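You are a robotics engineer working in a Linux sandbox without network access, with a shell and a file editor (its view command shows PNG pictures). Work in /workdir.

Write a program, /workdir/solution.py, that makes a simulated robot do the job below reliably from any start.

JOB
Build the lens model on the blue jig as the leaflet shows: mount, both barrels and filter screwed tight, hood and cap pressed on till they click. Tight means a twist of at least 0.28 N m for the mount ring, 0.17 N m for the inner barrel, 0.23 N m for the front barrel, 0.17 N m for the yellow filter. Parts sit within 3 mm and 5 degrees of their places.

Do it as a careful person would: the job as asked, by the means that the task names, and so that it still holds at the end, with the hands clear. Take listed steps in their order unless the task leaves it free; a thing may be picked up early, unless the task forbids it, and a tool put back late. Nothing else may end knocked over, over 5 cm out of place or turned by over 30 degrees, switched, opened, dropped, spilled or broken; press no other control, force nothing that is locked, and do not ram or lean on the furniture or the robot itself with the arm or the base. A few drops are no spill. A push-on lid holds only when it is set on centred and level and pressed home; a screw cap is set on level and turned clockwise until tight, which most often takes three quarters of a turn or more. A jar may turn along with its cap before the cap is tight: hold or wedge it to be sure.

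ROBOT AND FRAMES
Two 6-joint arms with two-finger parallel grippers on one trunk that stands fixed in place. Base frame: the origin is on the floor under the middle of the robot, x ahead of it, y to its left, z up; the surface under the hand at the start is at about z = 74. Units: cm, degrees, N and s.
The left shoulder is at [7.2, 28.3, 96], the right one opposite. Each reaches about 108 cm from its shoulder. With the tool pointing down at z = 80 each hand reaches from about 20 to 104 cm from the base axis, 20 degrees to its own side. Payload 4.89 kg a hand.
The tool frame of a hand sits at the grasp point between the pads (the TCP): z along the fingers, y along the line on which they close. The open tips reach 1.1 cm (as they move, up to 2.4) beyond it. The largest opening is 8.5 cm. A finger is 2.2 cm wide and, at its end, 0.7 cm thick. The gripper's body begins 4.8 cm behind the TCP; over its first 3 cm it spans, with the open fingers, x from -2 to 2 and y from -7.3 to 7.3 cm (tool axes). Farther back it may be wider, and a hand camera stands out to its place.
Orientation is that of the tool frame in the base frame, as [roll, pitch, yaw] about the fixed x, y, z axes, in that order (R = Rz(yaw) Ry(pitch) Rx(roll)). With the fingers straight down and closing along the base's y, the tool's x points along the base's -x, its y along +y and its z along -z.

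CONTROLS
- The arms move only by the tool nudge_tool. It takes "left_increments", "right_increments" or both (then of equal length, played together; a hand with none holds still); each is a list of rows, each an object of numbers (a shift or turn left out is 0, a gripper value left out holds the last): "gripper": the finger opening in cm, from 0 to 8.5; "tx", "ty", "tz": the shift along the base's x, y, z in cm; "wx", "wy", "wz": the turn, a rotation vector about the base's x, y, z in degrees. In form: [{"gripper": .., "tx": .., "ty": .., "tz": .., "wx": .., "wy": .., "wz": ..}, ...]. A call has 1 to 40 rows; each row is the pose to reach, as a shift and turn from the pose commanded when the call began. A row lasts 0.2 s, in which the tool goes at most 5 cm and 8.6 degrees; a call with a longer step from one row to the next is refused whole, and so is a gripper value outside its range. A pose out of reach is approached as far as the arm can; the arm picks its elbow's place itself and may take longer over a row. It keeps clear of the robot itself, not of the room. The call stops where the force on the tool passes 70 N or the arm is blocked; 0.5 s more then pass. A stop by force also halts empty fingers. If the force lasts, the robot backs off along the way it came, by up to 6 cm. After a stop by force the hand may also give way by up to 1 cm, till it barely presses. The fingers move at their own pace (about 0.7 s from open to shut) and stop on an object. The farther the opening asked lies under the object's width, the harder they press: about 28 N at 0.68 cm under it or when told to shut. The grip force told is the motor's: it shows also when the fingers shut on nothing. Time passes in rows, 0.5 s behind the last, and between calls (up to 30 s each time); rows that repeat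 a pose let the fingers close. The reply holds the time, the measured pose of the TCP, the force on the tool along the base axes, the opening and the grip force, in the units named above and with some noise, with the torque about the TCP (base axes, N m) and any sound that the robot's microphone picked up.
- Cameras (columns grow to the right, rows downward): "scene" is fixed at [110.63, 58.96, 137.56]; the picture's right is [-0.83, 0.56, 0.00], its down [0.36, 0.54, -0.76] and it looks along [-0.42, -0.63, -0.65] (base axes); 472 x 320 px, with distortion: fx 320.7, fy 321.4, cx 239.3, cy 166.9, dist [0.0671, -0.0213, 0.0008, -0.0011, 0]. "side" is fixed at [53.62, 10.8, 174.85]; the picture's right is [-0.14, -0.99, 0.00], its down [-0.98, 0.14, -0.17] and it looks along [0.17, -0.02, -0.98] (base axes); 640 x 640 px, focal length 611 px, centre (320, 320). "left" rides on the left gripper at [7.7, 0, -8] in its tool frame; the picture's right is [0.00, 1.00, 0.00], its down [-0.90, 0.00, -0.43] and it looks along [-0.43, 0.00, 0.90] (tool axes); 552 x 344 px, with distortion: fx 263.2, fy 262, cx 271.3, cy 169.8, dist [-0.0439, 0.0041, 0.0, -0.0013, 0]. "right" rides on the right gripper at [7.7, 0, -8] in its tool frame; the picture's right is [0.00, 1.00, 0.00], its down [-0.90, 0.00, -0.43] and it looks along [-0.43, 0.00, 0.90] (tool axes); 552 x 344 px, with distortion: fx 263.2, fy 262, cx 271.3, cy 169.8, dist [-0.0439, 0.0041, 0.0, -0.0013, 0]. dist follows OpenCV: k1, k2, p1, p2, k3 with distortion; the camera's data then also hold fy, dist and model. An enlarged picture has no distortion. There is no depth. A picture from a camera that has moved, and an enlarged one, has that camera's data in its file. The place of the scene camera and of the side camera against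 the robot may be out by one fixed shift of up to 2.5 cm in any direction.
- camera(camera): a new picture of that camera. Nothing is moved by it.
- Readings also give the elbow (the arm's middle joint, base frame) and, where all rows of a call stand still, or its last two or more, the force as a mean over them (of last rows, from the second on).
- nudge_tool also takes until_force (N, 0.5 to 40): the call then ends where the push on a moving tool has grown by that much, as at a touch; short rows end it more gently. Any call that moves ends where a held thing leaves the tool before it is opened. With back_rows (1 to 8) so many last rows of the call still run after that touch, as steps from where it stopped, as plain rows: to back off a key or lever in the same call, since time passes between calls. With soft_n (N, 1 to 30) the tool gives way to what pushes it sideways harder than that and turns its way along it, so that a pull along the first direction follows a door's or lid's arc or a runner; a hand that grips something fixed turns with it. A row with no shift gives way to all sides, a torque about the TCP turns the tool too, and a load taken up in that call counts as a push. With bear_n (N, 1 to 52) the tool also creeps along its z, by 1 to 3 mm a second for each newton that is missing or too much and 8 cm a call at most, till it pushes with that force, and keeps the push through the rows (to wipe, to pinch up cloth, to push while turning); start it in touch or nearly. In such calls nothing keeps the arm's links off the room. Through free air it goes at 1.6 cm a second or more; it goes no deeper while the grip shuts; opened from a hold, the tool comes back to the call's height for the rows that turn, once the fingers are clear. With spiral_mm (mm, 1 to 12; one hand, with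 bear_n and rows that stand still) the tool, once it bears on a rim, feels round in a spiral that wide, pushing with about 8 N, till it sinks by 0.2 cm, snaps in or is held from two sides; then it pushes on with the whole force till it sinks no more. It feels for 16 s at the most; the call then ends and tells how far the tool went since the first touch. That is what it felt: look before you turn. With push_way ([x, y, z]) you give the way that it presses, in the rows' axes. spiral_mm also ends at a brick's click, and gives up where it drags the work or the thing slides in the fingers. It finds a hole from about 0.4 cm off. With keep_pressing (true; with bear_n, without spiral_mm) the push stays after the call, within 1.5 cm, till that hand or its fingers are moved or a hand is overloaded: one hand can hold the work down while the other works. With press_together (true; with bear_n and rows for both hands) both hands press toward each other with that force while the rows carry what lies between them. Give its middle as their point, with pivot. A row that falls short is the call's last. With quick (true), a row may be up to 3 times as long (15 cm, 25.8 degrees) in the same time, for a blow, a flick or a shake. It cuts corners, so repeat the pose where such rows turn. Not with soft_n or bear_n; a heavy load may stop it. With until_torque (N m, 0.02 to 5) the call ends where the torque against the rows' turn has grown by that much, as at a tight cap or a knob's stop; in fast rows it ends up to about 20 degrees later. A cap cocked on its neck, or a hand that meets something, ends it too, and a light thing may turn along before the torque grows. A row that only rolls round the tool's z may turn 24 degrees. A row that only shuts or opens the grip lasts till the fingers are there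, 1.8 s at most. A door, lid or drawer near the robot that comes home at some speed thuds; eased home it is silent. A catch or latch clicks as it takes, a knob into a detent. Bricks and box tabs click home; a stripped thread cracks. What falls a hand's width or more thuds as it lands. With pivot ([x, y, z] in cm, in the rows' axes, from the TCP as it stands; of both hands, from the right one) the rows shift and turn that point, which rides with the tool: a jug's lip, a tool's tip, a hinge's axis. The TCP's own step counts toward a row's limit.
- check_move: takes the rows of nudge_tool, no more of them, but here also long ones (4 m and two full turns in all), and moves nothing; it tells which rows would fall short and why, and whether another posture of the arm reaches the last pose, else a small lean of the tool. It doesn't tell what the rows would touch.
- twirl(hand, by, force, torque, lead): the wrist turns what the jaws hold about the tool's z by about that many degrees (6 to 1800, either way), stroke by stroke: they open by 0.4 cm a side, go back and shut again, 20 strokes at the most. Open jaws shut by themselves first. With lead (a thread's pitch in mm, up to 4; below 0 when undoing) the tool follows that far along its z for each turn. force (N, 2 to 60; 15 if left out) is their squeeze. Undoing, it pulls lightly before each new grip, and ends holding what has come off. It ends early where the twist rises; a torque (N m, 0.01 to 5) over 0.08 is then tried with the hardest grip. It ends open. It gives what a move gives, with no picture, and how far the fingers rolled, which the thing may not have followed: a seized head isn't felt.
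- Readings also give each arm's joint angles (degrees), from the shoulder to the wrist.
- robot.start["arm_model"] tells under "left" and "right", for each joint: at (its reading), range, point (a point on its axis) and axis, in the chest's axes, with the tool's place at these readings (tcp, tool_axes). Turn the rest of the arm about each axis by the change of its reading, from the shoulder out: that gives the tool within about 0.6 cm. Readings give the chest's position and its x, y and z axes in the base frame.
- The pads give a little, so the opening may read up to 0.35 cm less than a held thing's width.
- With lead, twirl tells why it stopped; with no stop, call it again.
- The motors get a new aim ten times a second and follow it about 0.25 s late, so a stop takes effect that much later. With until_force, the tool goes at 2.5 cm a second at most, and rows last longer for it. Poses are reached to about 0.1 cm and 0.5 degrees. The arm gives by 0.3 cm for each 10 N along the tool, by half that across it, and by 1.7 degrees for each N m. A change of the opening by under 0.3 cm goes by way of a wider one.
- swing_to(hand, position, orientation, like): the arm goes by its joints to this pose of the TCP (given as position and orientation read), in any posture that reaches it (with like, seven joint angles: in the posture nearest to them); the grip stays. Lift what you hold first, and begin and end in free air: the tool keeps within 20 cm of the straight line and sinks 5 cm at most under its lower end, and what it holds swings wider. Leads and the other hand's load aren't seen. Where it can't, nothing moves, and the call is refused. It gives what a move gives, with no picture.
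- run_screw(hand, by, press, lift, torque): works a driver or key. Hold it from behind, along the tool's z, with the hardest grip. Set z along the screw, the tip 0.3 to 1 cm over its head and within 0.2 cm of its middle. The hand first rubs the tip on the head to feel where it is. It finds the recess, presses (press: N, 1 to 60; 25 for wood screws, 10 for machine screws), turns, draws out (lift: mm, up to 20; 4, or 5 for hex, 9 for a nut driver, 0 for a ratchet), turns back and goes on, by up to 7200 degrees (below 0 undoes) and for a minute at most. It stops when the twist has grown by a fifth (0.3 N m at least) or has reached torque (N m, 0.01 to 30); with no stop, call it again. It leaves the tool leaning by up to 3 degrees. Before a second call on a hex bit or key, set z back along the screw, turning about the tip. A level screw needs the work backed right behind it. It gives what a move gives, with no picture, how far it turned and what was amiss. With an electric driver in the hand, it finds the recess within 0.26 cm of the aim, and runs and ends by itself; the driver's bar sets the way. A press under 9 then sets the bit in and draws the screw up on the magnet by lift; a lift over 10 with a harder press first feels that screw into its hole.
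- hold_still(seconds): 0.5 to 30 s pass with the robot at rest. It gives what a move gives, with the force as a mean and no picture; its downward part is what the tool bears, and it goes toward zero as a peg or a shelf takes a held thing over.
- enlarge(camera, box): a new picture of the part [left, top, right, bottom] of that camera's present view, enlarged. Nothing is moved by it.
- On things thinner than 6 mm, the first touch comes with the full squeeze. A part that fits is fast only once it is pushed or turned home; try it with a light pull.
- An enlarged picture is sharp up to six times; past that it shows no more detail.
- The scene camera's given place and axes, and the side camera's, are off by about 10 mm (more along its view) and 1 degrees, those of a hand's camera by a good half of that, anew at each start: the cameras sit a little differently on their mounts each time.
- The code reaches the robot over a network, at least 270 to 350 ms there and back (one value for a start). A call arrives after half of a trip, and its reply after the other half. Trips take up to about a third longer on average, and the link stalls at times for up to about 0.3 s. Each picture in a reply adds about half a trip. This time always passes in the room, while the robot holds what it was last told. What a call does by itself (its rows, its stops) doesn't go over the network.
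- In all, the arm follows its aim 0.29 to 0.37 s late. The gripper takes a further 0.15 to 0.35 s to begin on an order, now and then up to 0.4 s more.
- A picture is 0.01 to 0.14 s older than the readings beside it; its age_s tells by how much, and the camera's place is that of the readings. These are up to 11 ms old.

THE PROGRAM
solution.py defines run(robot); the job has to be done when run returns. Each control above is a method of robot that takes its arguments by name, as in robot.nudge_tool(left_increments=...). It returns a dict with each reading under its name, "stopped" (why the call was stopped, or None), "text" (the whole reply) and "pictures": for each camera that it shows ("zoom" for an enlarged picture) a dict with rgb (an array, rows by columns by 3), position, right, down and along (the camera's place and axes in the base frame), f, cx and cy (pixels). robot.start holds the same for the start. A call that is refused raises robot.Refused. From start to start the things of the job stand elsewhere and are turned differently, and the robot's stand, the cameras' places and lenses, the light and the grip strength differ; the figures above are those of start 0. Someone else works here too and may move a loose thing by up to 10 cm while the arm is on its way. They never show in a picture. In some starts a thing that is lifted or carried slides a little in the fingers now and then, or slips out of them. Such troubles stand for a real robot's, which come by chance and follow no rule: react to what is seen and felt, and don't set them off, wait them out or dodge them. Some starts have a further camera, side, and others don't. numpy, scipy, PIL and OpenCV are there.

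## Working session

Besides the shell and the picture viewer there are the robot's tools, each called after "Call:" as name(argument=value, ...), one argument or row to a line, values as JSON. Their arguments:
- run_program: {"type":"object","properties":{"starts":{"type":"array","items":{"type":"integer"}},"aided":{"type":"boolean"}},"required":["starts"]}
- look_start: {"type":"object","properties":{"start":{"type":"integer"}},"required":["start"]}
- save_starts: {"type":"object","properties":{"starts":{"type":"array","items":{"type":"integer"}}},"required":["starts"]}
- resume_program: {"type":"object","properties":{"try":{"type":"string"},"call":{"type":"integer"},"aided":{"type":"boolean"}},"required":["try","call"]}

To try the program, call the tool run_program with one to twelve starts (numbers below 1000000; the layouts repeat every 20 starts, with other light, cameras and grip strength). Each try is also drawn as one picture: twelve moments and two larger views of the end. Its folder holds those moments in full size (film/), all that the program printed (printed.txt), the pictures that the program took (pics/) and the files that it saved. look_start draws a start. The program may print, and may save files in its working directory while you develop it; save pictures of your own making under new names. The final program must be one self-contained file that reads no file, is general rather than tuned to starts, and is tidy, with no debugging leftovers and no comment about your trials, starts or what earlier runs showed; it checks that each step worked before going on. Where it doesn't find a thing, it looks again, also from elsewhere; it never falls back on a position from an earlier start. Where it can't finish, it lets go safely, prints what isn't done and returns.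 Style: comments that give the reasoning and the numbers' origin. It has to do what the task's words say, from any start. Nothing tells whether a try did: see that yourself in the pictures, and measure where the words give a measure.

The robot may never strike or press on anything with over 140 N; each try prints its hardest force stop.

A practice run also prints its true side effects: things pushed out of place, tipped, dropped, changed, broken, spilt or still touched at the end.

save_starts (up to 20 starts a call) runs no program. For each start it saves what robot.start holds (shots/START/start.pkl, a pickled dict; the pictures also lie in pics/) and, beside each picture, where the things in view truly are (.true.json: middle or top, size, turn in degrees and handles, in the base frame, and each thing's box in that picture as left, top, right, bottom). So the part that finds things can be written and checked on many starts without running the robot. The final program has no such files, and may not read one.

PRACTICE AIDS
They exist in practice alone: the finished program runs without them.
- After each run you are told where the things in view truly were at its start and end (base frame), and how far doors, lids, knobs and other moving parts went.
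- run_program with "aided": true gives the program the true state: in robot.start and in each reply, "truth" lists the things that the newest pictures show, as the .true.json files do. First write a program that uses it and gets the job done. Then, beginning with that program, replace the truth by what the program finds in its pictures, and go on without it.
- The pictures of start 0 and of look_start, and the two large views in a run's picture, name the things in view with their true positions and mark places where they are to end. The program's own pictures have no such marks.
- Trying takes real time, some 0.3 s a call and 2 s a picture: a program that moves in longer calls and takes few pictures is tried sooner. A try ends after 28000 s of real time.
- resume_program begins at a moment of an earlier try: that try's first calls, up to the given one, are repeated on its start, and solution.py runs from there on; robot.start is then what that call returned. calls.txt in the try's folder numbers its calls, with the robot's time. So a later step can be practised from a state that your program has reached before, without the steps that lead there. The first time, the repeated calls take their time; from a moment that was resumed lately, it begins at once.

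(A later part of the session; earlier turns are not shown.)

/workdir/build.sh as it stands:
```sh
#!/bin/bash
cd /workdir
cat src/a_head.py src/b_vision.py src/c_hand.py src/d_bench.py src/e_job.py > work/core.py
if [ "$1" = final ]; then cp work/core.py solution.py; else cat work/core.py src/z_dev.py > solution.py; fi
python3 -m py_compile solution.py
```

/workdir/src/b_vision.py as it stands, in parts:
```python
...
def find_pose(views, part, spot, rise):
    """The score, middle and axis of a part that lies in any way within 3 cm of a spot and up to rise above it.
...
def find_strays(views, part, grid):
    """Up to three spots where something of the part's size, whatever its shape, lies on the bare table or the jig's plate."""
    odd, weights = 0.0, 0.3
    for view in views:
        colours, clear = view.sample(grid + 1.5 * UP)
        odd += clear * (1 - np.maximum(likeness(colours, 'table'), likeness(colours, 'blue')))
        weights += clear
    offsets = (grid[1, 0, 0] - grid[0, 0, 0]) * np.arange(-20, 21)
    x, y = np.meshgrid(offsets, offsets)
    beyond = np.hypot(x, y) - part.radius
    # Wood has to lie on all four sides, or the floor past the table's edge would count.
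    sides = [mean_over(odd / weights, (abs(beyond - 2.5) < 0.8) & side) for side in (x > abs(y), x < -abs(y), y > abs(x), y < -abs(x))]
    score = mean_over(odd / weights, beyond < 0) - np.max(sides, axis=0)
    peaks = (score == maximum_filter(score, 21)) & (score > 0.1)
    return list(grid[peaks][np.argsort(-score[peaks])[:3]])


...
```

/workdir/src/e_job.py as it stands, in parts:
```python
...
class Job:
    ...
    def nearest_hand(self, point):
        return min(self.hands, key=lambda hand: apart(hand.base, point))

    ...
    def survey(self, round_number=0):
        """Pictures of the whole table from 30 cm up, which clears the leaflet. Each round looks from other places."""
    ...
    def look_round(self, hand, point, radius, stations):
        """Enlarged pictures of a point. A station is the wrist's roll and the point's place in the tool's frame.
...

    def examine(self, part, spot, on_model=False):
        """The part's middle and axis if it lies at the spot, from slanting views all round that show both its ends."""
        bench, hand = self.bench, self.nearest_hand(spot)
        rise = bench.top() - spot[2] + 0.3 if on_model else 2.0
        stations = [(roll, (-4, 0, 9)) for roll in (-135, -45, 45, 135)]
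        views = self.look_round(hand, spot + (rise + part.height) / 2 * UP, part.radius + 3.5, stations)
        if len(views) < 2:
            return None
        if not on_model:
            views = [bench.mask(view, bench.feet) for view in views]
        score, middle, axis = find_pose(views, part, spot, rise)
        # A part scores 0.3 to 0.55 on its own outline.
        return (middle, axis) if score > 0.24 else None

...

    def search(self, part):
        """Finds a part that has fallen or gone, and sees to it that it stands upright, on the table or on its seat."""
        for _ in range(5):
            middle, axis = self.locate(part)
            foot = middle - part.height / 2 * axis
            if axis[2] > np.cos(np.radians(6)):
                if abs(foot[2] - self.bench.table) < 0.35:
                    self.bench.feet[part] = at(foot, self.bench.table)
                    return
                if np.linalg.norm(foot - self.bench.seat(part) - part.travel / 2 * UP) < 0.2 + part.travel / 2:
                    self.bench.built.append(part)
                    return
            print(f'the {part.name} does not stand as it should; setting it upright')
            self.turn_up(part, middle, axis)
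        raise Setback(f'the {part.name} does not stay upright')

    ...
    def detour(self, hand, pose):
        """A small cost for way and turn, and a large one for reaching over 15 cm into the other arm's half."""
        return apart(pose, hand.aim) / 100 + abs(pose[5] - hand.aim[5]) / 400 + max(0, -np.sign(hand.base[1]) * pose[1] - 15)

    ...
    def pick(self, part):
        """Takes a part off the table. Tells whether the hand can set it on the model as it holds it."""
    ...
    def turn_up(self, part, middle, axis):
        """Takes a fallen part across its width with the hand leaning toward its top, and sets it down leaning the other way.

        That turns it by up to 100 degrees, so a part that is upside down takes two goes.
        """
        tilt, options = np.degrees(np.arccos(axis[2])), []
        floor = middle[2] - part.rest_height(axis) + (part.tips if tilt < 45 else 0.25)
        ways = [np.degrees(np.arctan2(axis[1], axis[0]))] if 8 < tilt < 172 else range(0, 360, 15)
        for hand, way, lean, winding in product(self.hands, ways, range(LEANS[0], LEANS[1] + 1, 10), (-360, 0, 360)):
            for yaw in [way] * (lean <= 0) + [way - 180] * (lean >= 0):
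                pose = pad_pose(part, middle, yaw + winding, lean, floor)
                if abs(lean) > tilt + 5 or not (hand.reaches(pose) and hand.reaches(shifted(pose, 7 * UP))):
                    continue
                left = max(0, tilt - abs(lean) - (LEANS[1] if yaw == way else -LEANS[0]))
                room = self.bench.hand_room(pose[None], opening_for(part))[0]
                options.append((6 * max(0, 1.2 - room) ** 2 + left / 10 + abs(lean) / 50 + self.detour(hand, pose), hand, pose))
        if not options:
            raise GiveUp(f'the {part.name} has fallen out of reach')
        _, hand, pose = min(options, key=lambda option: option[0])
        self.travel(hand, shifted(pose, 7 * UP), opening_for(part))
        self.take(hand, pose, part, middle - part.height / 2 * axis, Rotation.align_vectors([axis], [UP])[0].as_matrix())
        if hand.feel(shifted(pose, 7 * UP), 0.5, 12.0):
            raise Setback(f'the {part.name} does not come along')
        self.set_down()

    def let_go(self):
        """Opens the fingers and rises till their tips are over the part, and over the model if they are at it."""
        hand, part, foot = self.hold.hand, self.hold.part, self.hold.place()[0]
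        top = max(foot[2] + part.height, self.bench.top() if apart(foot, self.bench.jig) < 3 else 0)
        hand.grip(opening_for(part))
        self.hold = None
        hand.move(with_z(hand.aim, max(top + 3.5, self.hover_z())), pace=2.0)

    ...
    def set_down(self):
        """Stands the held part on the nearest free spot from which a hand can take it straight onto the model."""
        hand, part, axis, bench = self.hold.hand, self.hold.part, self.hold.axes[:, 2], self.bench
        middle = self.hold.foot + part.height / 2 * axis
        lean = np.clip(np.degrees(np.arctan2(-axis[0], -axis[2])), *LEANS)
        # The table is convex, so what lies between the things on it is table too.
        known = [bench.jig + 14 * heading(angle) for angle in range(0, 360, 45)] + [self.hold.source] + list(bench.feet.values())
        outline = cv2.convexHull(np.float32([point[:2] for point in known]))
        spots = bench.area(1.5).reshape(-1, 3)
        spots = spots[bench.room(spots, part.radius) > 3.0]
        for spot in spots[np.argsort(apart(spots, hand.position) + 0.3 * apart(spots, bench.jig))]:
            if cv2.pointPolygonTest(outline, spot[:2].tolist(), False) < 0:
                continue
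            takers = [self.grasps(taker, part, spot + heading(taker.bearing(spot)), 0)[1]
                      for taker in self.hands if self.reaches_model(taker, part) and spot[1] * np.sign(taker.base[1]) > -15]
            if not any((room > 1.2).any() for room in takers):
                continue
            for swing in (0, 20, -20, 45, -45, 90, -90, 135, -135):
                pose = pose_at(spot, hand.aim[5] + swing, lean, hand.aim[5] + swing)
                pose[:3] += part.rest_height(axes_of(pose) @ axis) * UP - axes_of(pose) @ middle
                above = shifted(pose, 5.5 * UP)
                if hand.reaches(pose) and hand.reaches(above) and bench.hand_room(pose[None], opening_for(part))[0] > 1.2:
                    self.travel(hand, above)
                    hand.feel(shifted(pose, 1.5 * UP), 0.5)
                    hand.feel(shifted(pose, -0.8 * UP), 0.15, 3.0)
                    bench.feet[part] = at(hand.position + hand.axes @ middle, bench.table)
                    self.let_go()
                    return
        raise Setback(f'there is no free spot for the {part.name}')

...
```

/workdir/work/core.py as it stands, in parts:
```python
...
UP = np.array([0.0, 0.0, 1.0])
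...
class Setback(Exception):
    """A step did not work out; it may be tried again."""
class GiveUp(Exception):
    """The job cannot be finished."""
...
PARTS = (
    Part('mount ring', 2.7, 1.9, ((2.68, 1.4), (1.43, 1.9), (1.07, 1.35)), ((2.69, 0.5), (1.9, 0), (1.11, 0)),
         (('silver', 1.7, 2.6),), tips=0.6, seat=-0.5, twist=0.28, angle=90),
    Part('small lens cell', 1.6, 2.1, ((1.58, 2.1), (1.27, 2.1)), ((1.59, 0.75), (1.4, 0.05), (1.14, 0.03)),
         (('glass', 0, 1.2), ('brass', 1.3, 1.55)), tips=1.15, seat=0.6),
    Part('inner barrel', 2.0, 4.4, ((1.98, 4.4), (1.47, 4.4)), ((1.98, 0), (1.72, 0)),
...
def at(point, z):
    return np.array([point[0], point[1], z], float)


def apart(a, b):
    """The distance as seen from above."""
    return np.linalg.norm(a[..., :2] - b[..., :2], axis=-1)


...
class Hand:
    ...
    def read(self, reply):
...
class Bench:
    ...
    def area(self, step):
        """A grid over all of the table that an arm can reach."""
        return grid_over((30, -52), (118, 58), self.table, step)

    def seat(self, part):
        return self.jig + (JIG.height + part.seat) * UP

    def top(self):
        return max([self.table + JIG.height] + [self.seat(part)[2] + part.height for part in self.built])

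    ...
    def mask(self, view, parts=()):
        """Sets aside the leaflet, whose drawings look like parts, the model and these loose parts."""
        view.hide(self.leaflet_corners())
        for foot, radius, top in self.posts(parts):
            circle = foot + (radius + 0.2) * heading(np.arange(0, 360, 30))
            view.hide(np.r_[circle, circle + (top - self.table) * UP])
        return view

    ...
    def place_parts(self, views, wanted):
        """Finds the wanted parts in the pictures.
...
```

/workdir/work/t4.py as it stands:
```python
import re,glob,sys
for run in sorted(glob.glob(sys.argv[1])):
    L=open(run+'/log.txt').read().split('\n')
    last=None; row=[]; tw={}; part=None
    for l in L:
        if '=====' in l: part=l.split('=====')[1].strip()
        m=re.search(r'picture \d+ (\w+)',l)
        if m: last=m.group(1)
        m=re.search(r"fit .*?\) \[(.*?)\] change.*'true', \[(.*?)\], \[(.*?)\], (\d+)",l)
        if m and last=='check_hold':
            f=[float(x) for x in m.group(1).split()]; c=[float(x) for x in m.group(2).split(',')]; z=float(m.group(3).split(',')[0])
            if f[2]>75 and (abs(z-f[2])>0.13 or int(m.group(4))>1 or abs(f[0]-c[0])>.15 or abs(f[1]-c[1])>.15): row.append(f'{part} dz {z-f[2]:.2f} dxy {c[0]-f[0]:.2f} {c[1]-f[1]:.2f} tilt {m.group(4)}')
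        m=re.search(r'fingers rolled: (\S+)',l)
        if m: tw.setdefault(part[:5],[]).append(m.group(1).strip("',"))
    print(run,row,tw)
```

```bash
cd /workdir && python3 - <<'E'
p='src/b_vision.py'; s=open(p).read()
s=s.replace("(score > 0.1)\n    return list(grid","(score > 0.15)\n    return list(grid")
open(p,'w').write(s)
p='src/e_job.py'; s=open(p).read()
old=s[s.index("    def examine(self"):s.index("    def search(self")]
new='''    def examine(self, part, spot, on_model):
        """The score, middle and axis of the part if it lies at the spot, from slanting views all round that show both its ends."""
        bench, hand = self.bench, self.nearest_hand(spot)
        rise = bench.top() - spot[2] + 0.3 if on_model else 2.0
        stations = [(roll, (-4, 0, 9)) for roll in (-135, -45, 45, 135)]
        views = self.look_round(hand, spot + (rise + part.height) / 2 * UP, part.radius + 3.5, stations)
        if len(views) < 3:
            return 0.0, None, None
        return find_pose(views if on_model else [bench.mask(view, bench.feet) for view in views], part, spot, rise)

    def locate(self, part):
        """Looks over the table again for all that is loose, then closely at each place where this part may be."""
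        bench = self.bench
        for round_number in range(4):
            views = [bench.mask(view) for view in self.survey(round_number)]
            bench.place_parts(views, [loose for loose in PARTS if loose not in bench.built])
            spots = [bench.feet.pop(part)] if part in bench.feet else []
            strays = find_strays([bench.mask(view, bench.feet) for view in views], part, bench.area(0.3))
            spots += [stray for stray in strays if all(apart(stray, spot) > 2 for spot in spots)]
            # A part scores 0.3 to 0.55 on its own outline, and up to about 0.25 on other things.
            best = (0.25, None, None)
            for spot, on_model in [(spot, False) for spot in spots] + [(bench.seat(part), True)]:
                if best[0] < 0.33:
                    best = max(best, self.examine(part, spot, on_model), key=lambda found: found[0])
            if best[1] is not None:
                return best[1:]
        raise GiveUp(f'the {part.name} is nowhere to be seen')

'''
s=s.replace(old,new)
s=s.replace('''                options.append((6 * max(0, 1.2 - room) ** 2 + left / 10 + abs(lean) / 50 + self.detour(hand, pose), hand, pose))
        if not options:
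            raise GiveUp(f'the {part.name} has fallen out of reach')
        _, hand, pose = min(options, key=lambda option: option[0])
''','''                options.append((6 * max(0, 1.2 - room) ** 2 + left / 10 + abs(lean) / 50 + self.detour(hand, pose), hand, pose, room))
        if not options:
            raise Setback(f'the {part.name} has fallen out of reach')
        _, hand, pose, room = min(options, key=lambda option: option[0])
        neighbours = [other for other, foot in self.bench.feet.items() if apart(foot, middle) < part.radius + other.radius + 2.5]
        if room < 0.2 and neighbours:
            return self.clear_away(neighbours[0], part, middle)
''')
s=s.replace('''    def let_go(self):''','''    def clear_away(self, neighbour, part, middle):
        """Moves a part that leaves the fingers no room beside the fallen one."""
        self.bench.feet[part] = at(middle, self.bench.table)
        try:
            self.pick(neighbour)
            self.set_down()
        finally:
            del self.bench.feet[part]

    def let_go(self):''')
s=s.replace('''        spots = spots[bench.room(spots, part.radius) > 3.0]
        for spot in spots[np.argsort(apart(spots, hand.position) + 0.3 * apart(spots, bench.jig))]:
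''','''        # A part let go on a slant tumbles by up to 4 cm, so room is worth a longer way.
        free = np.minimum(bench.room(spots, part.radius), 5.5)
        order = np.argsort(apart(spots, hand.position) + 0.3 * apart(spots, bench.jig) - 4 * free)
        for spot in spots[order[free[order] > 3.0]]:
''')
open(p,'w').write(s)
E
./build.sh
```

```text
(no output)
```

Call:
run_program(
  starts=[12,24,10,19,23,26,27,28,29,34,40,42],
  aided=true,
)

```text
start 12: the program ran to its end; ended at 1115 s after 399 calls; force stops 0; side effects: none; picture: runs/017_start12/film.png
truly, at the start (base frame, cm): small lens cell middle [77.2, -22.1, 75.1], turned 80.0 degrees; scale ring middle [69.9, -32.8, 74.5], turned -135.0 degrees; ribbed focus ring middle [78.6, 11.2, 74.9], turned -6.0 degrees; aperture ring middle [57.9, -24.4, 74.5], turned -39.0 degrees; iris unit middle [86.6, 20.7, 74.8], turned 2.0 degrees; large lens cell middle [71.3, 5.4, 74.8], turned -12.0 degrees; mount ring middle [65.3, -14.8, 74.9], turned -67.0 degrees; inner barrel middle [96.8, -8.7, 76.2], turned 24.0 degrees; front barrel middle [91.7, -17.7, 75.7], turned -111.0 degrees; yellow filter middle [95.4, 3.0, 74.6], turned 44.0 degrees; lens hood middle [60.1, 9.6, 75.4], turned 80.0 degrees; hood cap middle [80.8, -11.7, 74.7], turned 141.0 degrees
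truly, at the end (base frame, cm): small lens cell middle [83.0, 0.0, 77.6], turned 82.0 degrees; scale ring middle [83.0, 0.0, 77.4], turned -133.0 degrees; ribbed focus ring middle [83.0, -0.1, 78.8], turned -4.0 degrees; aperture ring middle [83.0, -0.1, 80.2], turned -37.0 degrees; iris unit middle [83.0, 0.0, 81.5], turned 2.0 degrees; large lens cell middle [83.0, 0.0, 82.7], turned -16.0 degrees; mount ring middle [83.0, 0.0, 76.4], turned -154.0 degrees; inner barrel middle [83.0, 0.0, 79.1], turned 18.0 degrees; front barrel middle [83.0, 0.0, 82.5], turned 157.0 degrees; yellow filter middle [83.0, 0.0, 84.5], turned 45.0 degrees; lens hood middle [83.0, 0.0, 86.0], turned 67.0 degrees; hood cap middle [83.0, 0.0, 87.7], turned 141.0 degrees
the right hand did not get through (stopped in row 7 (right hand): the held thing left the tool; the commanded pose is now the measured one)
the left hand did not get through (stopped in row 7 (left hand): the held thing left the tool; the commanded pose is now the measured one)
the left hand did not get through (stopped in row 7 (left hand): the held thing left the tool; the commanded pose is now the measured one)
the left hand did not get through (stopped in row 10 (left hand): the held thing left the tool; the commanded pose is now the measured one)

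start 24: the program ran to its end; ended at 1125 s after 371 calls; force stops 0; side effects: none; picture: runs/017_start24/film.png
truly, at the start (base frame, cm): small lens cell middle [73.0, 15.9, 75.1], turned 67.0 degrees; scale ring middle [96.7, 7.0, 74.5], turned -156.0 degrees; ribbed focus ring middle [65.7, 19.1, 74.9], turned 148.0 degrees; aperture ring middle [87.4, -23.0, 74.5], turned 60.0 degrees; iris unit middle [74.8, 34.6, 74.8], turned 80.0 degrees; large lens cell middle [77.9, 24.0, 74.8], turned 115.0 degrees; mount ring middle [92.9, 17.8, 74.9], turned -11.0 degrees; inner barrel middle [92.9, 32.3, 76.2], turned 35.0 degrees; front barrel middle [92.8, -2.5, 75.7], turned -82.0 degrees; yellow filter middle [62.8, 10.3, 74.6], turned -49.0 degrees; lens hood middle [83.3, 33.9, 75.4], turned 50.0 degrees; hood cap middle [73.6, -2.5, 74.7], turned 115.0 degrees
truly, at the end (base frame, cm): small lens cell middle [83.0, 10.0, 77.6], turned 70.0 degrees; scale ring middle [83.0, 10.0, 77.4], turned -137.0 degrees; ribbed focus ring middle [83.0, 10.0, 78.8], turned 147.0 degrees; aperture ring middle [83.0, 10.0, 80.2], turned 59.0 degrees; iris unit middle [83.0, 10.0, 81.5], turned 77.0 degrees; large lens cell middle [83.0, 9.9, 82.7], turned 107.0 degrees; mount ring middle [83.0, 10.0, 76.4], turned -101.0 degrees; inner barrel middle [83.0, 10.0, 79.1], turned 38.0 degrees; front barrel middle [83.0, 10.0, 82.5], turned 147.0 degrees; yellow filter middle [83.0, 10.0, 84.5], turned -48.0 degrees; lens hood middle [83.0, 10.0, 86.0], turned 50.0 degrees; hood cap middle [83.0, 10.0, 87.7], turned 115.0 degrees
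the right hand did not get through (stopped in row 6 (right hand): the held thing left the tool; the commanded pose is now the measured one)
the front barrel does not stand as it should; setting it upright
the front barrel does not stand as it should; setting it upright

start 10: the program ran to its end; ended at 780 s after 254 calls; force stops 0; side effects: none; picture: runs/017_start10/film.png
truly, at the start (base frame, cm): small lens cell middle [60.5, -12.1, 75.1], turned 21.0 degrees; scale ring middle [83.3, 9.7, 74.5], turned 100.0 degrees; ribbed focus ring middle [82.4, -2.5, 74.9], turned 24.0 degrees; aperture ring middle [80.5, -16.4, 74.5], turned -23.0 degrees; iris unit middle [44.9, 13.5, 74.8], turned -177.0 degrees; large lens cell middle [68.2, -8.6, 74.8], turned 48.0 degrees; mount ring middle [45.6, 27.2, 74.9], turned 77.0 degrees; inner barrel middle [59.1, 20.0, 76.2], turned -148.0 degrees; front barrel middle [63.2, -19.1, 75.7], turned -116.0 degrees; yellow filter middle [39.8, -4.2, 74.6], turned -170.0 degrees; lens hood middle [71.1, 31.7, 75.4], turned -90.0 degrees; hood cap middle [56.4, 8.7, 74.7], turned -95.0 degrees
truly, at the end (base frame, cm): small lens cell middle [68.0, 9.9, 77.6], turned 24.0 degrees; scale ring middle [68.0, 10.0, 77.4], turned 103.0 degrees; ribbed focus ring middle [68.0, 10.0, 78.8], turned 27.0 degrees; aperture ring middle [68.0, 10.0, 80.2], turned -19.0 degrees; iris unit middle [68.0, 9.9, 81.5], turned -176.0 degrees; large lens cell middle [68.0, 9.9, 82.7], turned 44.0 degrees; mount ring middle [68.0, 10.0, 76.4], turned -7.0 degrees; inner barrel middle [68.0, 10.0, 79.1], turned -145.0 degrees; front barrel middle [68.0, 10.0, 82.5], turned 155.0 degrees; yellow filter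 middle [68.0, 10.0, 84.5], turned -176.0 degrees; lens hood middle [68.0, 10.0, 86.0], turned -90.0 degrees; hood cap middle [68.0, 10.0, 87.7], turned -95.0 degrees

start 19: the program ran to its end; ended at 1070 s after 361 calls; force stops 0; side effects: none; picture: runs/017_start19/film.png
truly, at the start (base frame, cm): small lens cell middle [71.3, 5.1, 75.1], turned -83.0 degrees; scale ring middle [66.8, -13.9, 74.5], turned 49.0 degrees; ribbed focus ring middle [86.6, 13.6, 74.9], turned -144.0 degrees; aperture ring middle [79.3, -26.5, 74.5], turned -38.0 degrees; iris unit middle [79.1, 12.4, 74.8], turned -74.0 degrees; large lens cell middle [88.1, -6.9, 74.8], turned 130.0 degrees; mount ring middle [68.4, 19.2, 74.9], turned 46.0 degrees; inner barrel middle [61.1, 29.1, 76.2], turned -171.0 degrees; front barrel middle [75.3, -6.1, 75.7], turned 3.0 degrees; yellow filter middle [59.2, 8.7, 74.6], turned -134.0 degrees; lens hood middle [81.2, 28.7, 75.4], turned -23.0 degrees; hood cap middle [57.6, -19.7, 74.7], turned 59.0 degrees
truly, at the end (base frame, cm): small lens cell middle [78.0, 5.0, 77.6], turned -81.0 degrees; scale ring middle [78.0, 5.0, 77.4], turned 48.0 degrees; ribbed focus ring middle [78.0, 4.9, 78.8], turned -143.0 degrees; aperture ring middle [78.0, 5.0, 80.2], turned -28.0 degrees; iris unit middle [78.0, 5.0, 81.5], turned -74.0 degrees; large lens cell middle [78.0, 5.0, 82.7], turned 127.0 degrees; mount ring middle [78.0, 5.0, 76.4], turned -43.0 degrees; inner barrel middle [78.0, 5.0, 79.1], turned -170.0 degrees; front barrel middle [78.0, 5.0, 82.5], turned -84.0 degrees; yellow filter middle [78.0, 5.0, 84.5], turned -142.0 degrees; lens hood middle [78.0, 5.0, 86.0], turned -23.0 degrees; hood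 cap middle [78.0, 5.0, 87.7], turned 57.0 degrees
the scale ring has shifted in the fingers
the right hand did not get through (stopped in row 8 (right hand): the held thing left the tool; the commanded pose is now the measured one)
the right hand did not get through (stopped in row 7 (right hand): the held thing left the tool; the commanded pose is now the measured one)

start 23: the program ran to its end; ended at 822 s after 251 calls; force stops 0; side effects: none; picture: runs/017_start23/film.png
truly, at the start (base frame, cm): small lens cell middle [87.4, 4.9, 75.1], turned 53.0 degrees; scale ring middle [75.7, -2.7, 74.5], turned -13.0 degrees; ribbed focus ring middle [56.1, 32.4, 74.9], turned 100.0 degrees; aperture ring middle [62.6, 9.4, 74.5], turned -168.0 degrees; iris unit middle [74.7, 34.0, 74.8], turned -73.0 degrees; large lens cell middle [67.0, 21.2, 74.8], turned 119.0 degrees; mount ring middle [75.2, 22.6, 74.9], turned -55.0 degrees; inner barrel middle [82.8, 44.2, 76.2], turned 56.0 degrees; front barrel middle [79.5, -15.8, 75.7], turned 140.0 degrees; yellow filter middle [66.5, 0.7, 74.6], turned 134.0 degrees; lens hood middle [105.7, 33.1, 75.4], turned 60.0 degrees; hood cap middle [88.0, 19.7, 74.7], turned -165.0 degrees
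truly, at the end (base frame, cm): small lens cell middle [78.0, 10.0, 77.6], turned 55.0 degrees; scale ring middle [78.0, 10.0, 77.4], turned -14.0 degrees; ribbed focus ring middle [78.0, 10.0, 78.8], turned 99.0 degrees; aperture ring middle [78.0, 10.0, 80.2], turned -168.0 degrees; iris unit middle [78.0, 9.9, 81.5], turned -74.0 degrees; large lens cell middle [78.0, 9.9, 82.7], turned 112.0 degrees; mount ring middle [78.0, 10.0, 76.4], turned -143.0 degrees; inner barrel middle [78.0, 10.0, 79.1], turned 57.0 degrees; front barrel middle [78.0, 10.0, 82.5], turned 47.0 degrees; yellow filter middle [78.0, 10.0, 84.5], turned 134.0 degrees; lens hood middle [78.0, 10.0, 86.0], turned 55.0 degrees; hood cap middle [78.0, 10.0, 87.7], turned -166.0 degrees

start 26: the program ran to its end; ended at 1005 s after 338 calls; force stops 0; side effects: none; picture: runs/017_start26/film.png
truly, at the start (base frame, cm): small lens cell middle [82.1, -10.2, 75.1], turned -119.0 degrees; scale ring middle [66.7, 19.7, 74.5], turned 97.0 degrees; ribbed focus ring middle [81.6, 32.7, 74.9], turned -120.0 degrees; aperture ring middle [71.0, 6.4, 74.5], turned -140.0 degrees; iris unit middle [90.9, 33.6, 74.8], turned 105.0 degrees; large lens cell middle [78.7, 25.0, 74.8], turned 158.0 degrees; mount ring middle [65.6, 38.0, 74.9], turned -55.0 degrees; inner barrel middle [94.8, 46.3, 76.2], turned 65.0 degrees; front barrel middle [93.1, 10.8, 75.7], turned 162.0 degrees; yellow filter middle [67.8, -10.0, 74.6], turned 107.0 degrees; lens hood middle [77.4, 46.2, 75.4], turned 177.0 degrees; hood cap middle [95.8, -4.1, 74.7], turned 39.0 degrees
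truly, at the end (base frame, cm): small lens cell middle [83.0, 15.0, 77.6], turned -117.0 degrees; scale ring middle [83.0, 15.0, 77.4], turned 108.0 degrees; ribbed focus ring middle [83.0, 15.0, 78.8], turned -121.0 degrees; aperture ring middle [83.0, 15.0, 80.2], turned -141.0 degrees; iris unit middle [83.0, 15.0, 81.5], turned 103.0 degrees; large lens cell middle [83.0, 15.0, 82.7], turned 154.0 degrees; mount ring middle [83.0, 15.0, 76.4], turned -142.0 degrees; inner barrel middle [83.0, 15.0, 79.1], turned 67.0 degrees; front barrel middle [83.0, 15.0, 82.5], turned 91.0 degrees; yellow filter middle [83.0, 15.0, 84.5], turned 89.0 degrees; lens hood middle [83.0, 15.0, 86.0], turned 177.0 degrees; hood cap middle [83.0, 15.0, 87.7], turned 39.0 degrees
the left hand did not get through (stopped in row 11 (left hand): the held thing left the tool; the commanded pose is now the measured one)
the left hand did not get through (stopped in row 13 (left hand): the held thing left the tool; the commanded pose is now the measured one)

start 27: the program ran to its end; ended at 942 s after 321 calls; force stops 0; side effects: none; picture: runs/017_start27/film.png
truly, at the start (base frame, cm): small lens cell middle [82.2, 20.5, 75.1], turned 180.0 degrees; scale ring middle [70.5, 10.0, 74.5], turned 147.0 degrees; ribbed focus ring middle [91.5, 18.1, 74.9], turned -123.0 degrees; aperture ring middle [83.9, -7.0, 74.5], turned -157.0 degrees; iris unit middle [93.6, 26.9, 74.8], turned 96.0 degrees; large lens cell middle [69.8, 20.5, 74.8], turned 42.0 degrees; mount ring middle [106.9, 34.0, 74.9], turned 151.0 degrees; inner barrel middle [86.8, 35.8, 76.2], turned -144.0 degrees; front barrel middle [74.3, -19.2, 75.7], turned 8.0 degrees;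 yellow filter middle [83.9, -18.1, 74.6], turned -9.0 degrees; lens hood middle [72.0, 30.7, 75.4], turned -170.0 degrees; hood cap middle [95.1, 0.5, 74.7], turned 176.0 degrees
truly, at the end (base frame, cm): small lens cell middle [83.0, 9.9, 77.6], turned 180.0 degrees; scale ring middle [83.0, 10.0, 77.4], turned 146.0 degrees; ribbed focus ring middle [83.0, 10.0, 78.8], turned -126.0 degrees; aperture ring middle [83.1, 10.0, 80.2], turned -160.0 degrees; iris unit middle [83.0, 10.0, 81.5], turned 88.0 degrees; large lens cell middle [83.1, 10.0, 82.7], turned 27.0 degrees; mount ring middle [83.0, 10.0, 76.4], turned 39.0 degrees; inner barrel middle [83.0, 10.0, 79.1], turned -143.0 degrees; front barrel middle [83.0, 10.0, 82.5], turned -81.0 degrees; yellow filter middle [83.0, 10.0, 84.5], turned -10.0 degrees; lens hood middle [83.0, 10.0, 86.0], turned -170.0 degrees; hood cap middle [83.0, 10.0, 87.7], turned 177.0 degrees

start 28: the program ran to its end; ended at 806 s after 253 calls; force stops 0; side effects: none; picture: runs/017_start28/film.png
truly, at the start (base frame, cm): small lens cell middle [68.9, -5.7, 75.1], turned 36.0 degrees; scale ring middle [56.8, 8.1, 74.5], turned 132.0 degrees; ribbed focus ring middle [44.6, 5.5, 74.9], turned 115.0 degrees; aperture ring middle [71.7, -26.8, 74.5], turned -133.0 degrees; iris unit middle [81.8, 33.2, 74.8], turned 21.0 degrees; large lens cell middle [48.4, 19.4, 74.8], turned 130.0 degrees; mount ring middle [52.0, 36.5, 74.9], turned -137.0 degrees; inner barrel middle [76.9, 20.9, 76.2], turned -133.0 degrees; front barrel middle [66.4, 17.7, 75.7], turned -152.0 degrees; yellow filter middle [55.4, -2.8, 74.6], turned -39.0 degrees; lens hood middle [76.6, 8.1, 75.4], turned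 81.0 degrees; hood cap middle [80.5, -25.5, 74.7], turned 163.0 degrees
truly, at the end (base frame, cm): small lens cell middle [68.0, 5.0, 77.6], turned 44.0 degrees; scale ring middle [68.0, 4.9, 77.4], turned 137.0 degrees; ribbed focus ring middle [68.1, 5.0, 78.8], turned 120.0 degrees; aperture ring middle [67.9, 5.0, 80.2], turned -129.0 degrees; iris unit middle [68.0, 4.9, 81.5], turned 24.0 degrees; large lens cell middle [68.0, 5.0, 82.7], turned 126.0 degrees; mount ring middle [68.0, 5.0, 76.4], turned 138.0 degrees; inner barrel middle [68.0, 5.0, 79.1], turned -129.0 degrees; front barrel middle [68.0, 5.0, 82.5], turned 153.0 degrees; yellow filter middle [68.0, 5.0, 84.5], turned -38.0 degrees; lens hood middle [68.0, 5.0, 86.0], turned 81.0 degrees; hood cap middle [68.0, 5.0, 87.7], turned 163.0 degrees

start 29: the program ran to its end; ended at 816 s after 246 calls; force stops 0; side effects: none; picture: runs/017_start29/film.png
truly, at the start (base frame, cm): small lens cell middle [53.5, 5.1, 75.1], turned -88.0 degrees; scale ring middle [64.6, -2.4, 74.5], turned -36.0 degrees; ribbed focus ring middle [72.9, 42.7, 74.9], turned 149.0 degrees; aperture ring middle [89.3, -13.2, 74.5], turned -172.0 degrees; iris unit middle [62.3, 7.4, 74.8], turned 7.0 degrees; large lens cell middle [64.5, 14.4, 74.8], turned -81.0 degrees; mount ring middle [77.0, -3.7, 74.9], turned -19.0 degrees; inner barrel middle [63.2, 31.5, 76.2], turned -61.0 degrees; front barrel middle [64.3, -17.8, 75.7], turned -131.0 degrees; yellow filter middle [54.4, 13.7, 74.6], turned 39.0 degrees; lens hood middle [83.5, 19.7, 75.4], turned -80.0 degrees; hood cap middle [72.4, 21.3, 74.7], turned 61.0 degrees; leaflet middle [101.8, 13.1, 87.3], turned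 -94.0 degrees
truly, at the end (base frame, cm): small lens cell middle [73.1, 10.0, 77.6], turned -85.0 degrees; scale ring middle [73.0, 10.0, 77.4], turned -36.0 degrees; ribbed focus ring middle [73.0, 10.0, 78.8], turned 149.0 degrees; aperture ring middle [73.0, 9.9, 80.2], turned -171.0 degrees; iris unit middle [73.0, 9.9, 81.5], turned 6.0 degrees; large lens cell middle [73.0, 9.9, 82.7], turned -85.0 degrees; mount ring middle [73.0, 10.0, 76.4], turned -105.0 degrees; inner barrel middle [73.0, 10.0, 79.1], turned -58.0 degrees; front barrel middle [73.0, 10.0, 82.5], turned 157.0 degrees; yellow filter middle [73.0, 10.0, 84.5], turned 42.0 degrees; lens hood middle [73.0, 10.0, 86.0], turned -79.0 degrees; hood cap middle [73.0, 10.0, 87.7], turned 61.0 degrees

start 34: the program ran to its end; ended at 911 s after 299 calls; force stops 0; side effects: none; picture: runs/017_start34/film.png
truly, at the start (base frame, cm): small lens cell middle [56.4, -12.9, 75.1], turned 140.0 degrees; scale ring middle [62.2, -21.7, 74.5], turned 112.0 degrees; ribbed focus ring middle [70.9, 32.4, 74.9], turned -14.0 degrees; aperture ring middle [82.4, -5.7, 74.5], turned -106.0 degrees; iris unit middle [63.3, 12.2, 74.8], turned -24.0 degrees; large lens cell middle [63.8, 20.6, 74.8], turned -166.0 degrees; mount ring middle [60.9, 1.2, 74.9], turned -137.0 degrees; inner barrel middle [81.1, 39.3, 76.2], turned 126.0 degrees; front barrel middle [76.9, -15.0, 75.7], turned 99.0 degrees; yellow filter middle [84.1, 9.0, 74.6], turned 135.0 degrees; lens hood middle [62.9, 31.5, 75.4], turned -7.0 degrees; hood cap middle [78.2, 18.5, 74.7], turned -9.0 degrees
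truly, at the end (base frame, cm): small lens cell middle [73.0, 5.0, 77.6], turned 145.0 degrees; scale ring middle [73.0, 5.0, 77.4], turned 113.0 degrees; ribbed focus ring middle [73.0, 5.0, 78.8], turned -11.0 degrees; aperture ring middle [73.0, 5.0, 80.2], turned -103.0 degrees; iris unit middle [73.0, 5.0, 81.5], turned -25.0 degrees; large lens cell middle [73.0, 4.9, 82.7], turned -173.0 degrees; mount ring middle [73.0, 5.0, 76.4], turned 137.0 degrees; inner barrel middle [73.0, 5.0, 79.2], turned 130.0 degrees; front barrel middle [73.0, 5.0, 82.5], turned -12.0 degrees; yellow filter middle [73.0, 5.0, 84.5], turned 137.0 degrees; lens hood middle [73.0, 5.0, 86.0], turned -7.0 degrees; hood cap middle [73.0, 5.0, 87.7], turned -9.0 degrees
the small lens cell has shifted in the fingers

start 40: the program ran to its end; ended at 804 s after 251 calls; force stops 0; side effects: none; picture: runs/017_start40/film.png
truly, at the start (base frame, cm): small lens cell middle [87.2, -22.6, 75.1], turned -130.0 degrees; scale ring middle [90.6, 9.2, 74.5], turned 117.0 degrees; ribbed focus ring middle [74.8, 19.0, 74.9], turned -31.0 degrees; aperture ring middle [79.4, -17.3, 74.5], turned 56.0 degrees; iris unit middle [72.8, -4.1, 74.8], turned 110.0 degrees; large lens cell middle [66.3, -7.3, 74.8], turned 44.0 degrees; mount ring middle [84.7, 37.7, 74.9], turned 101.0 degrees; inner barrel middle [92.6, 19.8, 76.2], turned -64.0 degrees; front barrel middle [90.6, -7.0, 75.7], turned 125.0 degrees; yellow filter middle [57.0, -8.0, 74.6], turned -86.0 degrees; lens hood middle [74.3, 39.7, 75.4], turned 100.0 degrees; hood cap middle [66.7, 5.1, 74.7], turned -96.0 degrees
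truly, at the end (base frame, cm): small lens cell middle [78.0, 5.0, 77.6], turned -125.0 degrees; scale ring middle [78.1, 5.0, 77.4], turned 119.0 degrees; ribbed focus ring middle [78.0, 5.0, 78.8], turned -30.0 degrees; aperture ring middle [78.0, 5.0, 80.2], turned 58.0 degrees; iris unit middle [78.0, 5.0, 81.5], turned 109.0 degrees; large lens cell middle [78.0, 4.9, 82.7], turned 38.0 degrees; mount ring middle [78.0, 5.0, 76.4], turned 15.0 degrees; inner barrel middle [78.0, 5.0, 79.2], turned -59.0 degrees; front barrel middle [78.0, 5.0, 82.5], turned 15.0 degrees; yellow filter middle [78.0, 5.0, 84.5], turned -90.0 degrees; lens hood middle [78.0, 5.0, 86.0], turned 100.0 degrees; hood cap middle [78.0, 5.0, 87.7], turned -96.0 degrees

start 42: the program ran to its end; ended at 879 s after 277 calls; force stops 0; side effects: none; picture: runs/017_start42/film.png
truly, at the start (base frame, cm): small lens cell middle [85.9, -9.1, 75.1], turned -82.0 degrees; scale ring middle [73.0, -7.9, 74.5], turned 66.0 degrees; ribbed focus ring middle [63.8, 39.4, 74.9], turned -129.0 degrees; aperture ring middle [63.4, -23.6, 74.5], turned 168.0 degrees; iris unit middle [63.3, 28.8, 74.8], turned 39.0 degrees; large lens cell middle [74.8, 24.3, 74.8], turned 80.0 degrees; mount ring middle [80.1, 0.8, 74.9], turned 107.0 degrees; inner barrel middle [85.8, 32.1, 76.2], turned 91.0 degrees; front barrel middle [85.3, -18.8, 75.7], turned -56.0 degrees; yellow filter middle [56.7, -11.4, 74.6], turned -144.0 degrees; lens hood middle [83.0, 43.6, 75.4], turned 55.0 degrees; hood cap middle [55.2, 19.0, 74.7], turned -125.0 degrees; leaflet middle [102.0, 7.2, 87.3], turned -87.0 degrees
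truly, at the end (base frame, cm): small lens cell middle [73.0, 10.0, 77.6], turned -77.0 degrees; scale ring middle [73.0, 9.9, 77.4], turned 68.0 degrees; ribbed focus ring middle [73.0, 9.9, 78.8], turned -125.0 degrees; aperture ring middle [73.0, 9.9, 80.2], turned 171.0 degrees; iris unit middle [73.0, 10.0, 81.5], turned 41.0 degrees; large lens cell middle [73.0, 10.0, 82.7], turned 78.0 degrees; mount ring middle [73.0, 10.0, 76.4], turned 26.0 degrees; inner barrel middle [73.0, 10.0, 79.1], turned 95.0 degrees; front barrel middle [73.0, 10.0, 82.5], turned -153.0 degrees; yellow filter middle [73.0, 10.0, 84.5], turned -144.0 degrees; lens hood middle [73.0, 10.0, 86.0], turned 55.0 degrees; hood cap middle [73.0, 10.0, 87.7], turned -125.0 degrees
the fingers missed the mount ring
```

```bash
cd /workdir; grep -h -c "" runs/017_*/log.txt | head -0; grep -il crack runs/017_*/log.txt; grep -h twirl runs/017_start12/log.txt runs/017_start24/log.txt| cut -c1-420; python3 work/t4.py 'runs/017_*' 2>&1 | tail -30 | cut -c1-220
```

```text
[ 151.6   270]    twirl 1440 [83.02, -0.03, 78.04] [179.8, 0.1, 170.0] ['fingers rolled: 99.0', 'strokes: 3', 'stopped: the twist at the wrist rose to the torque asked for']
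[ 334.5   514]    twirl 1440 [82.93, -0.06, 81.67] [179.7, 0.8, -154.0] ['fingers rolled: 1082.0', 'strokes: 8', 'stopped: the twist at the wrist rose to the torque asked for']
[ 616.5   817]    twirl 1440 [82.99, -0.01, 84.55] [179.3, -0.5, 46.6] ['fingers rolled: 1030.0', 'strokes: 7']
[ 688.2   884]    twirl 1440 [82.98, -0.02, 84.68] [-180.0, 0.1, -171.8] ['fingers rolled: 199.0', 'strokes: 4', 'stopped: the twist at the wrist rose to the torque asked for']
[ 925.0  1144]    twirl 1440 [83.0, -0.02, 86.49] [-179.7, -0.2, 169.2] ['fingers rolled: 703.0', 'strokes: 6', 'stopped: the twist at the wrist rose to the torque asked for']
[ 168.6   261]    twirl 1440 [82.98, 10.03, 78.09] [-179.7, 0.1, 130.4] ['fingers rolled: 105.0', 'strokes: 3', 'stopped: the twist at the wrist rose to the torque asked for']
[ 241.2   382]    twirl 1440 [82.98, 9.99, 81.74] [179.6, -0.3, 17.5] ['fingers rolled: 1010.0', 'strokes: 7']
[ 314.8   406]    twirl 1440 [83.0, 10.05, 81.9] [179.8, 0.0, 77.5] ['fingers rolled: 128.0', 'strokes: 3', 'stopped: the twist at the wrist rose to the torque asked for']
[ 867.5   963]    twirl 1440 [83.0, 10.0, 84.63] [179.6, 0.6, 11.4] ['fingers rolled: 1070.0', 'strokes: 7']
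[ 940.2  1006]    twirl 1440 [83.02, 10.0, 84.7] [179.5, 0.1, -167.2] ['fingers rolled: 46.0', 'strokes: 2', 'stopped: the twist at the wrist rose to the torque asked for']
[1000.8  1107]    twirl 1440 [83.0, 9.98, 86.51] [-179.8, 0.3, 76.3] ['fingers rolled: 665.0', 'strokes: 6', 'stopped: the twist at the wrist rose to the torque asked for']
runs/017_start10 [] {'mount': ['86.0'], 'inner': ['970.0', '106.0'], 'front': ['1020.0', '112.0'], 'yello': ['715.0']}
runs/017_start12 [] {'mount': ['99.0'], 'inner': ['1082.0'], 'front': ['1030.0', '199.0'], 'yello': ['703.0']}
runs/017_start19 [] {'mount': ['120.0'], 'inner': ['1000.0', '80.0'], 'front': ['1129.0'], 'yello': ['708.0']}
runs/017_start23 [] {'mount': ['108.0'], 'inner': ['1010.0', '126.0'], 'front': ['1020.0', '130.0'], 'yello': ['721.0']}
runs/017_start24 [] {'mount': ['105.0'], 'inner': ['1010.0', '128.0'], 'front': ['1070.0', '46.0'], 'yello': ['665.0']}
runs/017_start26 [] {'mount': ['90.0'], 'inner': ['1060.0', '9.0'], 'front': ['910.0', '182.0'], 'yello': ['706.0']}
runs/017_start27 [] {'mount': ['82.0'], 'inner': ['1066.0'], 'front': ['1070.0', '181.0'], 'yello': ['701.0']}
runs/017_start28 [] {'mount': ['80.0'], 'inner': ['970.0', '116.0'], 'front': ['1070.0', '46.0'], 'yello': ['712.0']}
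runs/017_start29 [] {'mount': ['108.0'], 'inner': ['1070.0', '7.0'], 'front': ['1000.0', '126.0'], 'yello': ['712.0']}
runs/017_start34 [] {'mount': ['82.0'], 'inner': ['1070.0', '1.0'], 'front': ['1060.0', '106.0'], 'yello': ['719.0']}
runs/017_start40 [] {'mount': ['86.0'], 'inner': ['1070.0', '0.0'], 'front': ['1050.0', '109.0'], 'yello': ['718.0']}
runs/017_start42 [] {'mount': ['82.0'], 'inner': ['1070.0', '1.0'], 'front': ['1020.0', '130.0'], 'yello': ['705.0']}
```

View /workdir/runs/017_start24/film.png

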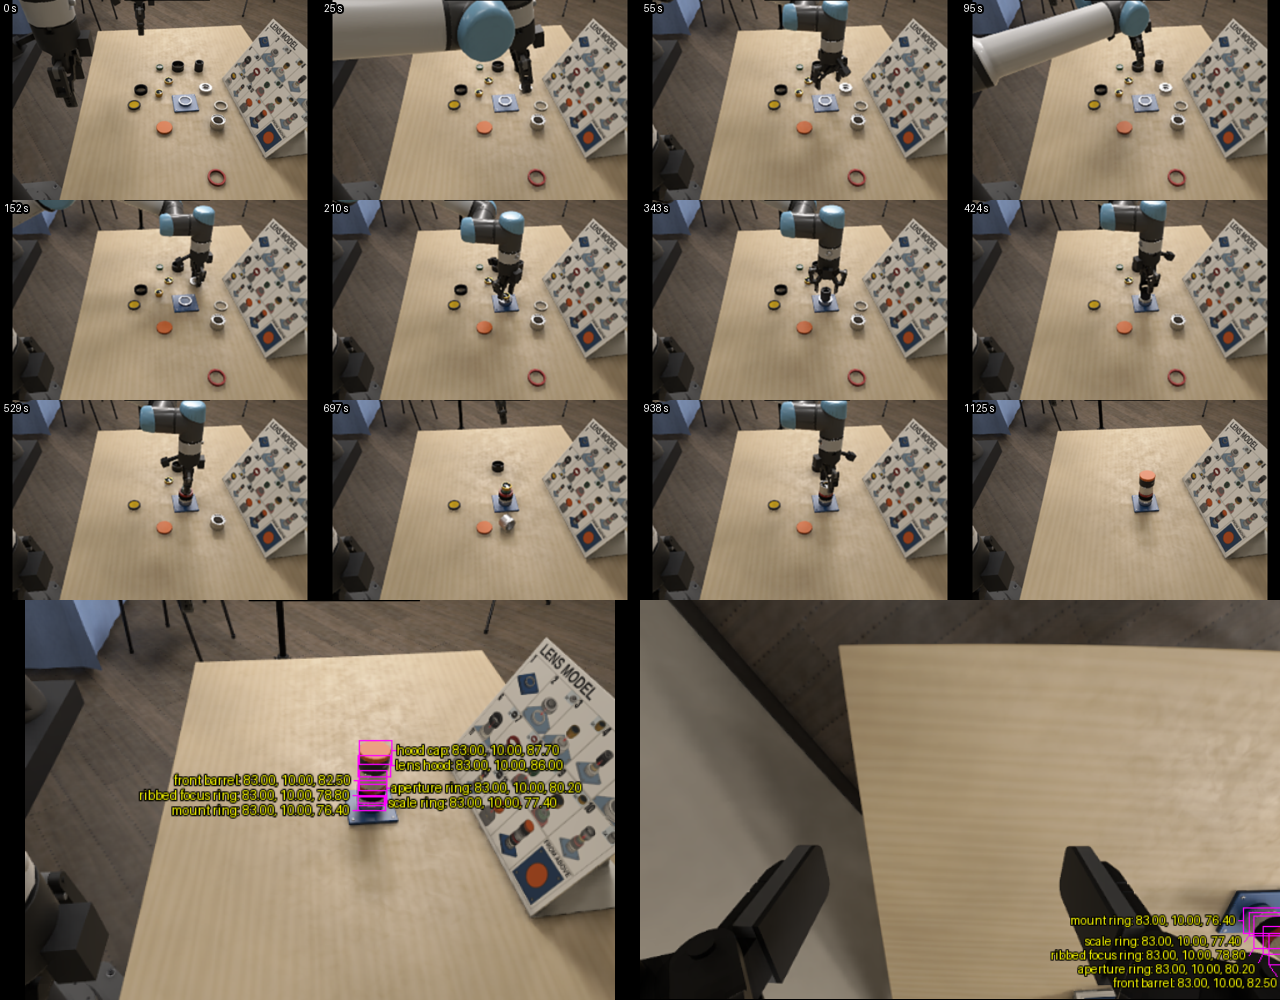

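```bash
cd /workdir && ls runs | head -30; ls work | head -80; ls runs/001*/pics | head -40
```

```text
002_start0
003_start0
004_start0
005_start0
006_start0
007_start14
008_start14
009_start14
010_start3
010_start4
010_start7
010_start9
011_start0
011_start14
011_start3
011_start7
012_start3
013_start1
013_start2
013_start4
013_start5
013_start6
013_start7
013_start8
013_start9
014_start10
014_start11
014_start12
014_start13
014_start15
a_motion_old.py
base.py
base2.py
cal0.py
cal010.pkl
col.py
core.py
exp1.py
exp2.py
exp3.py
exp_head.py
leaf.png
lib.py
m.png
m1.png
mkexp.sh
mont.py
reach.py
rims.py
rims2.py
scenes0.png
scenes1.png
src_v14
t1.py
t2.py
t3.py
t4.py
t5.py
t6.py
t7.py
t8.pyls: cannot access 'runs/001*/pics': No such file or directory
```

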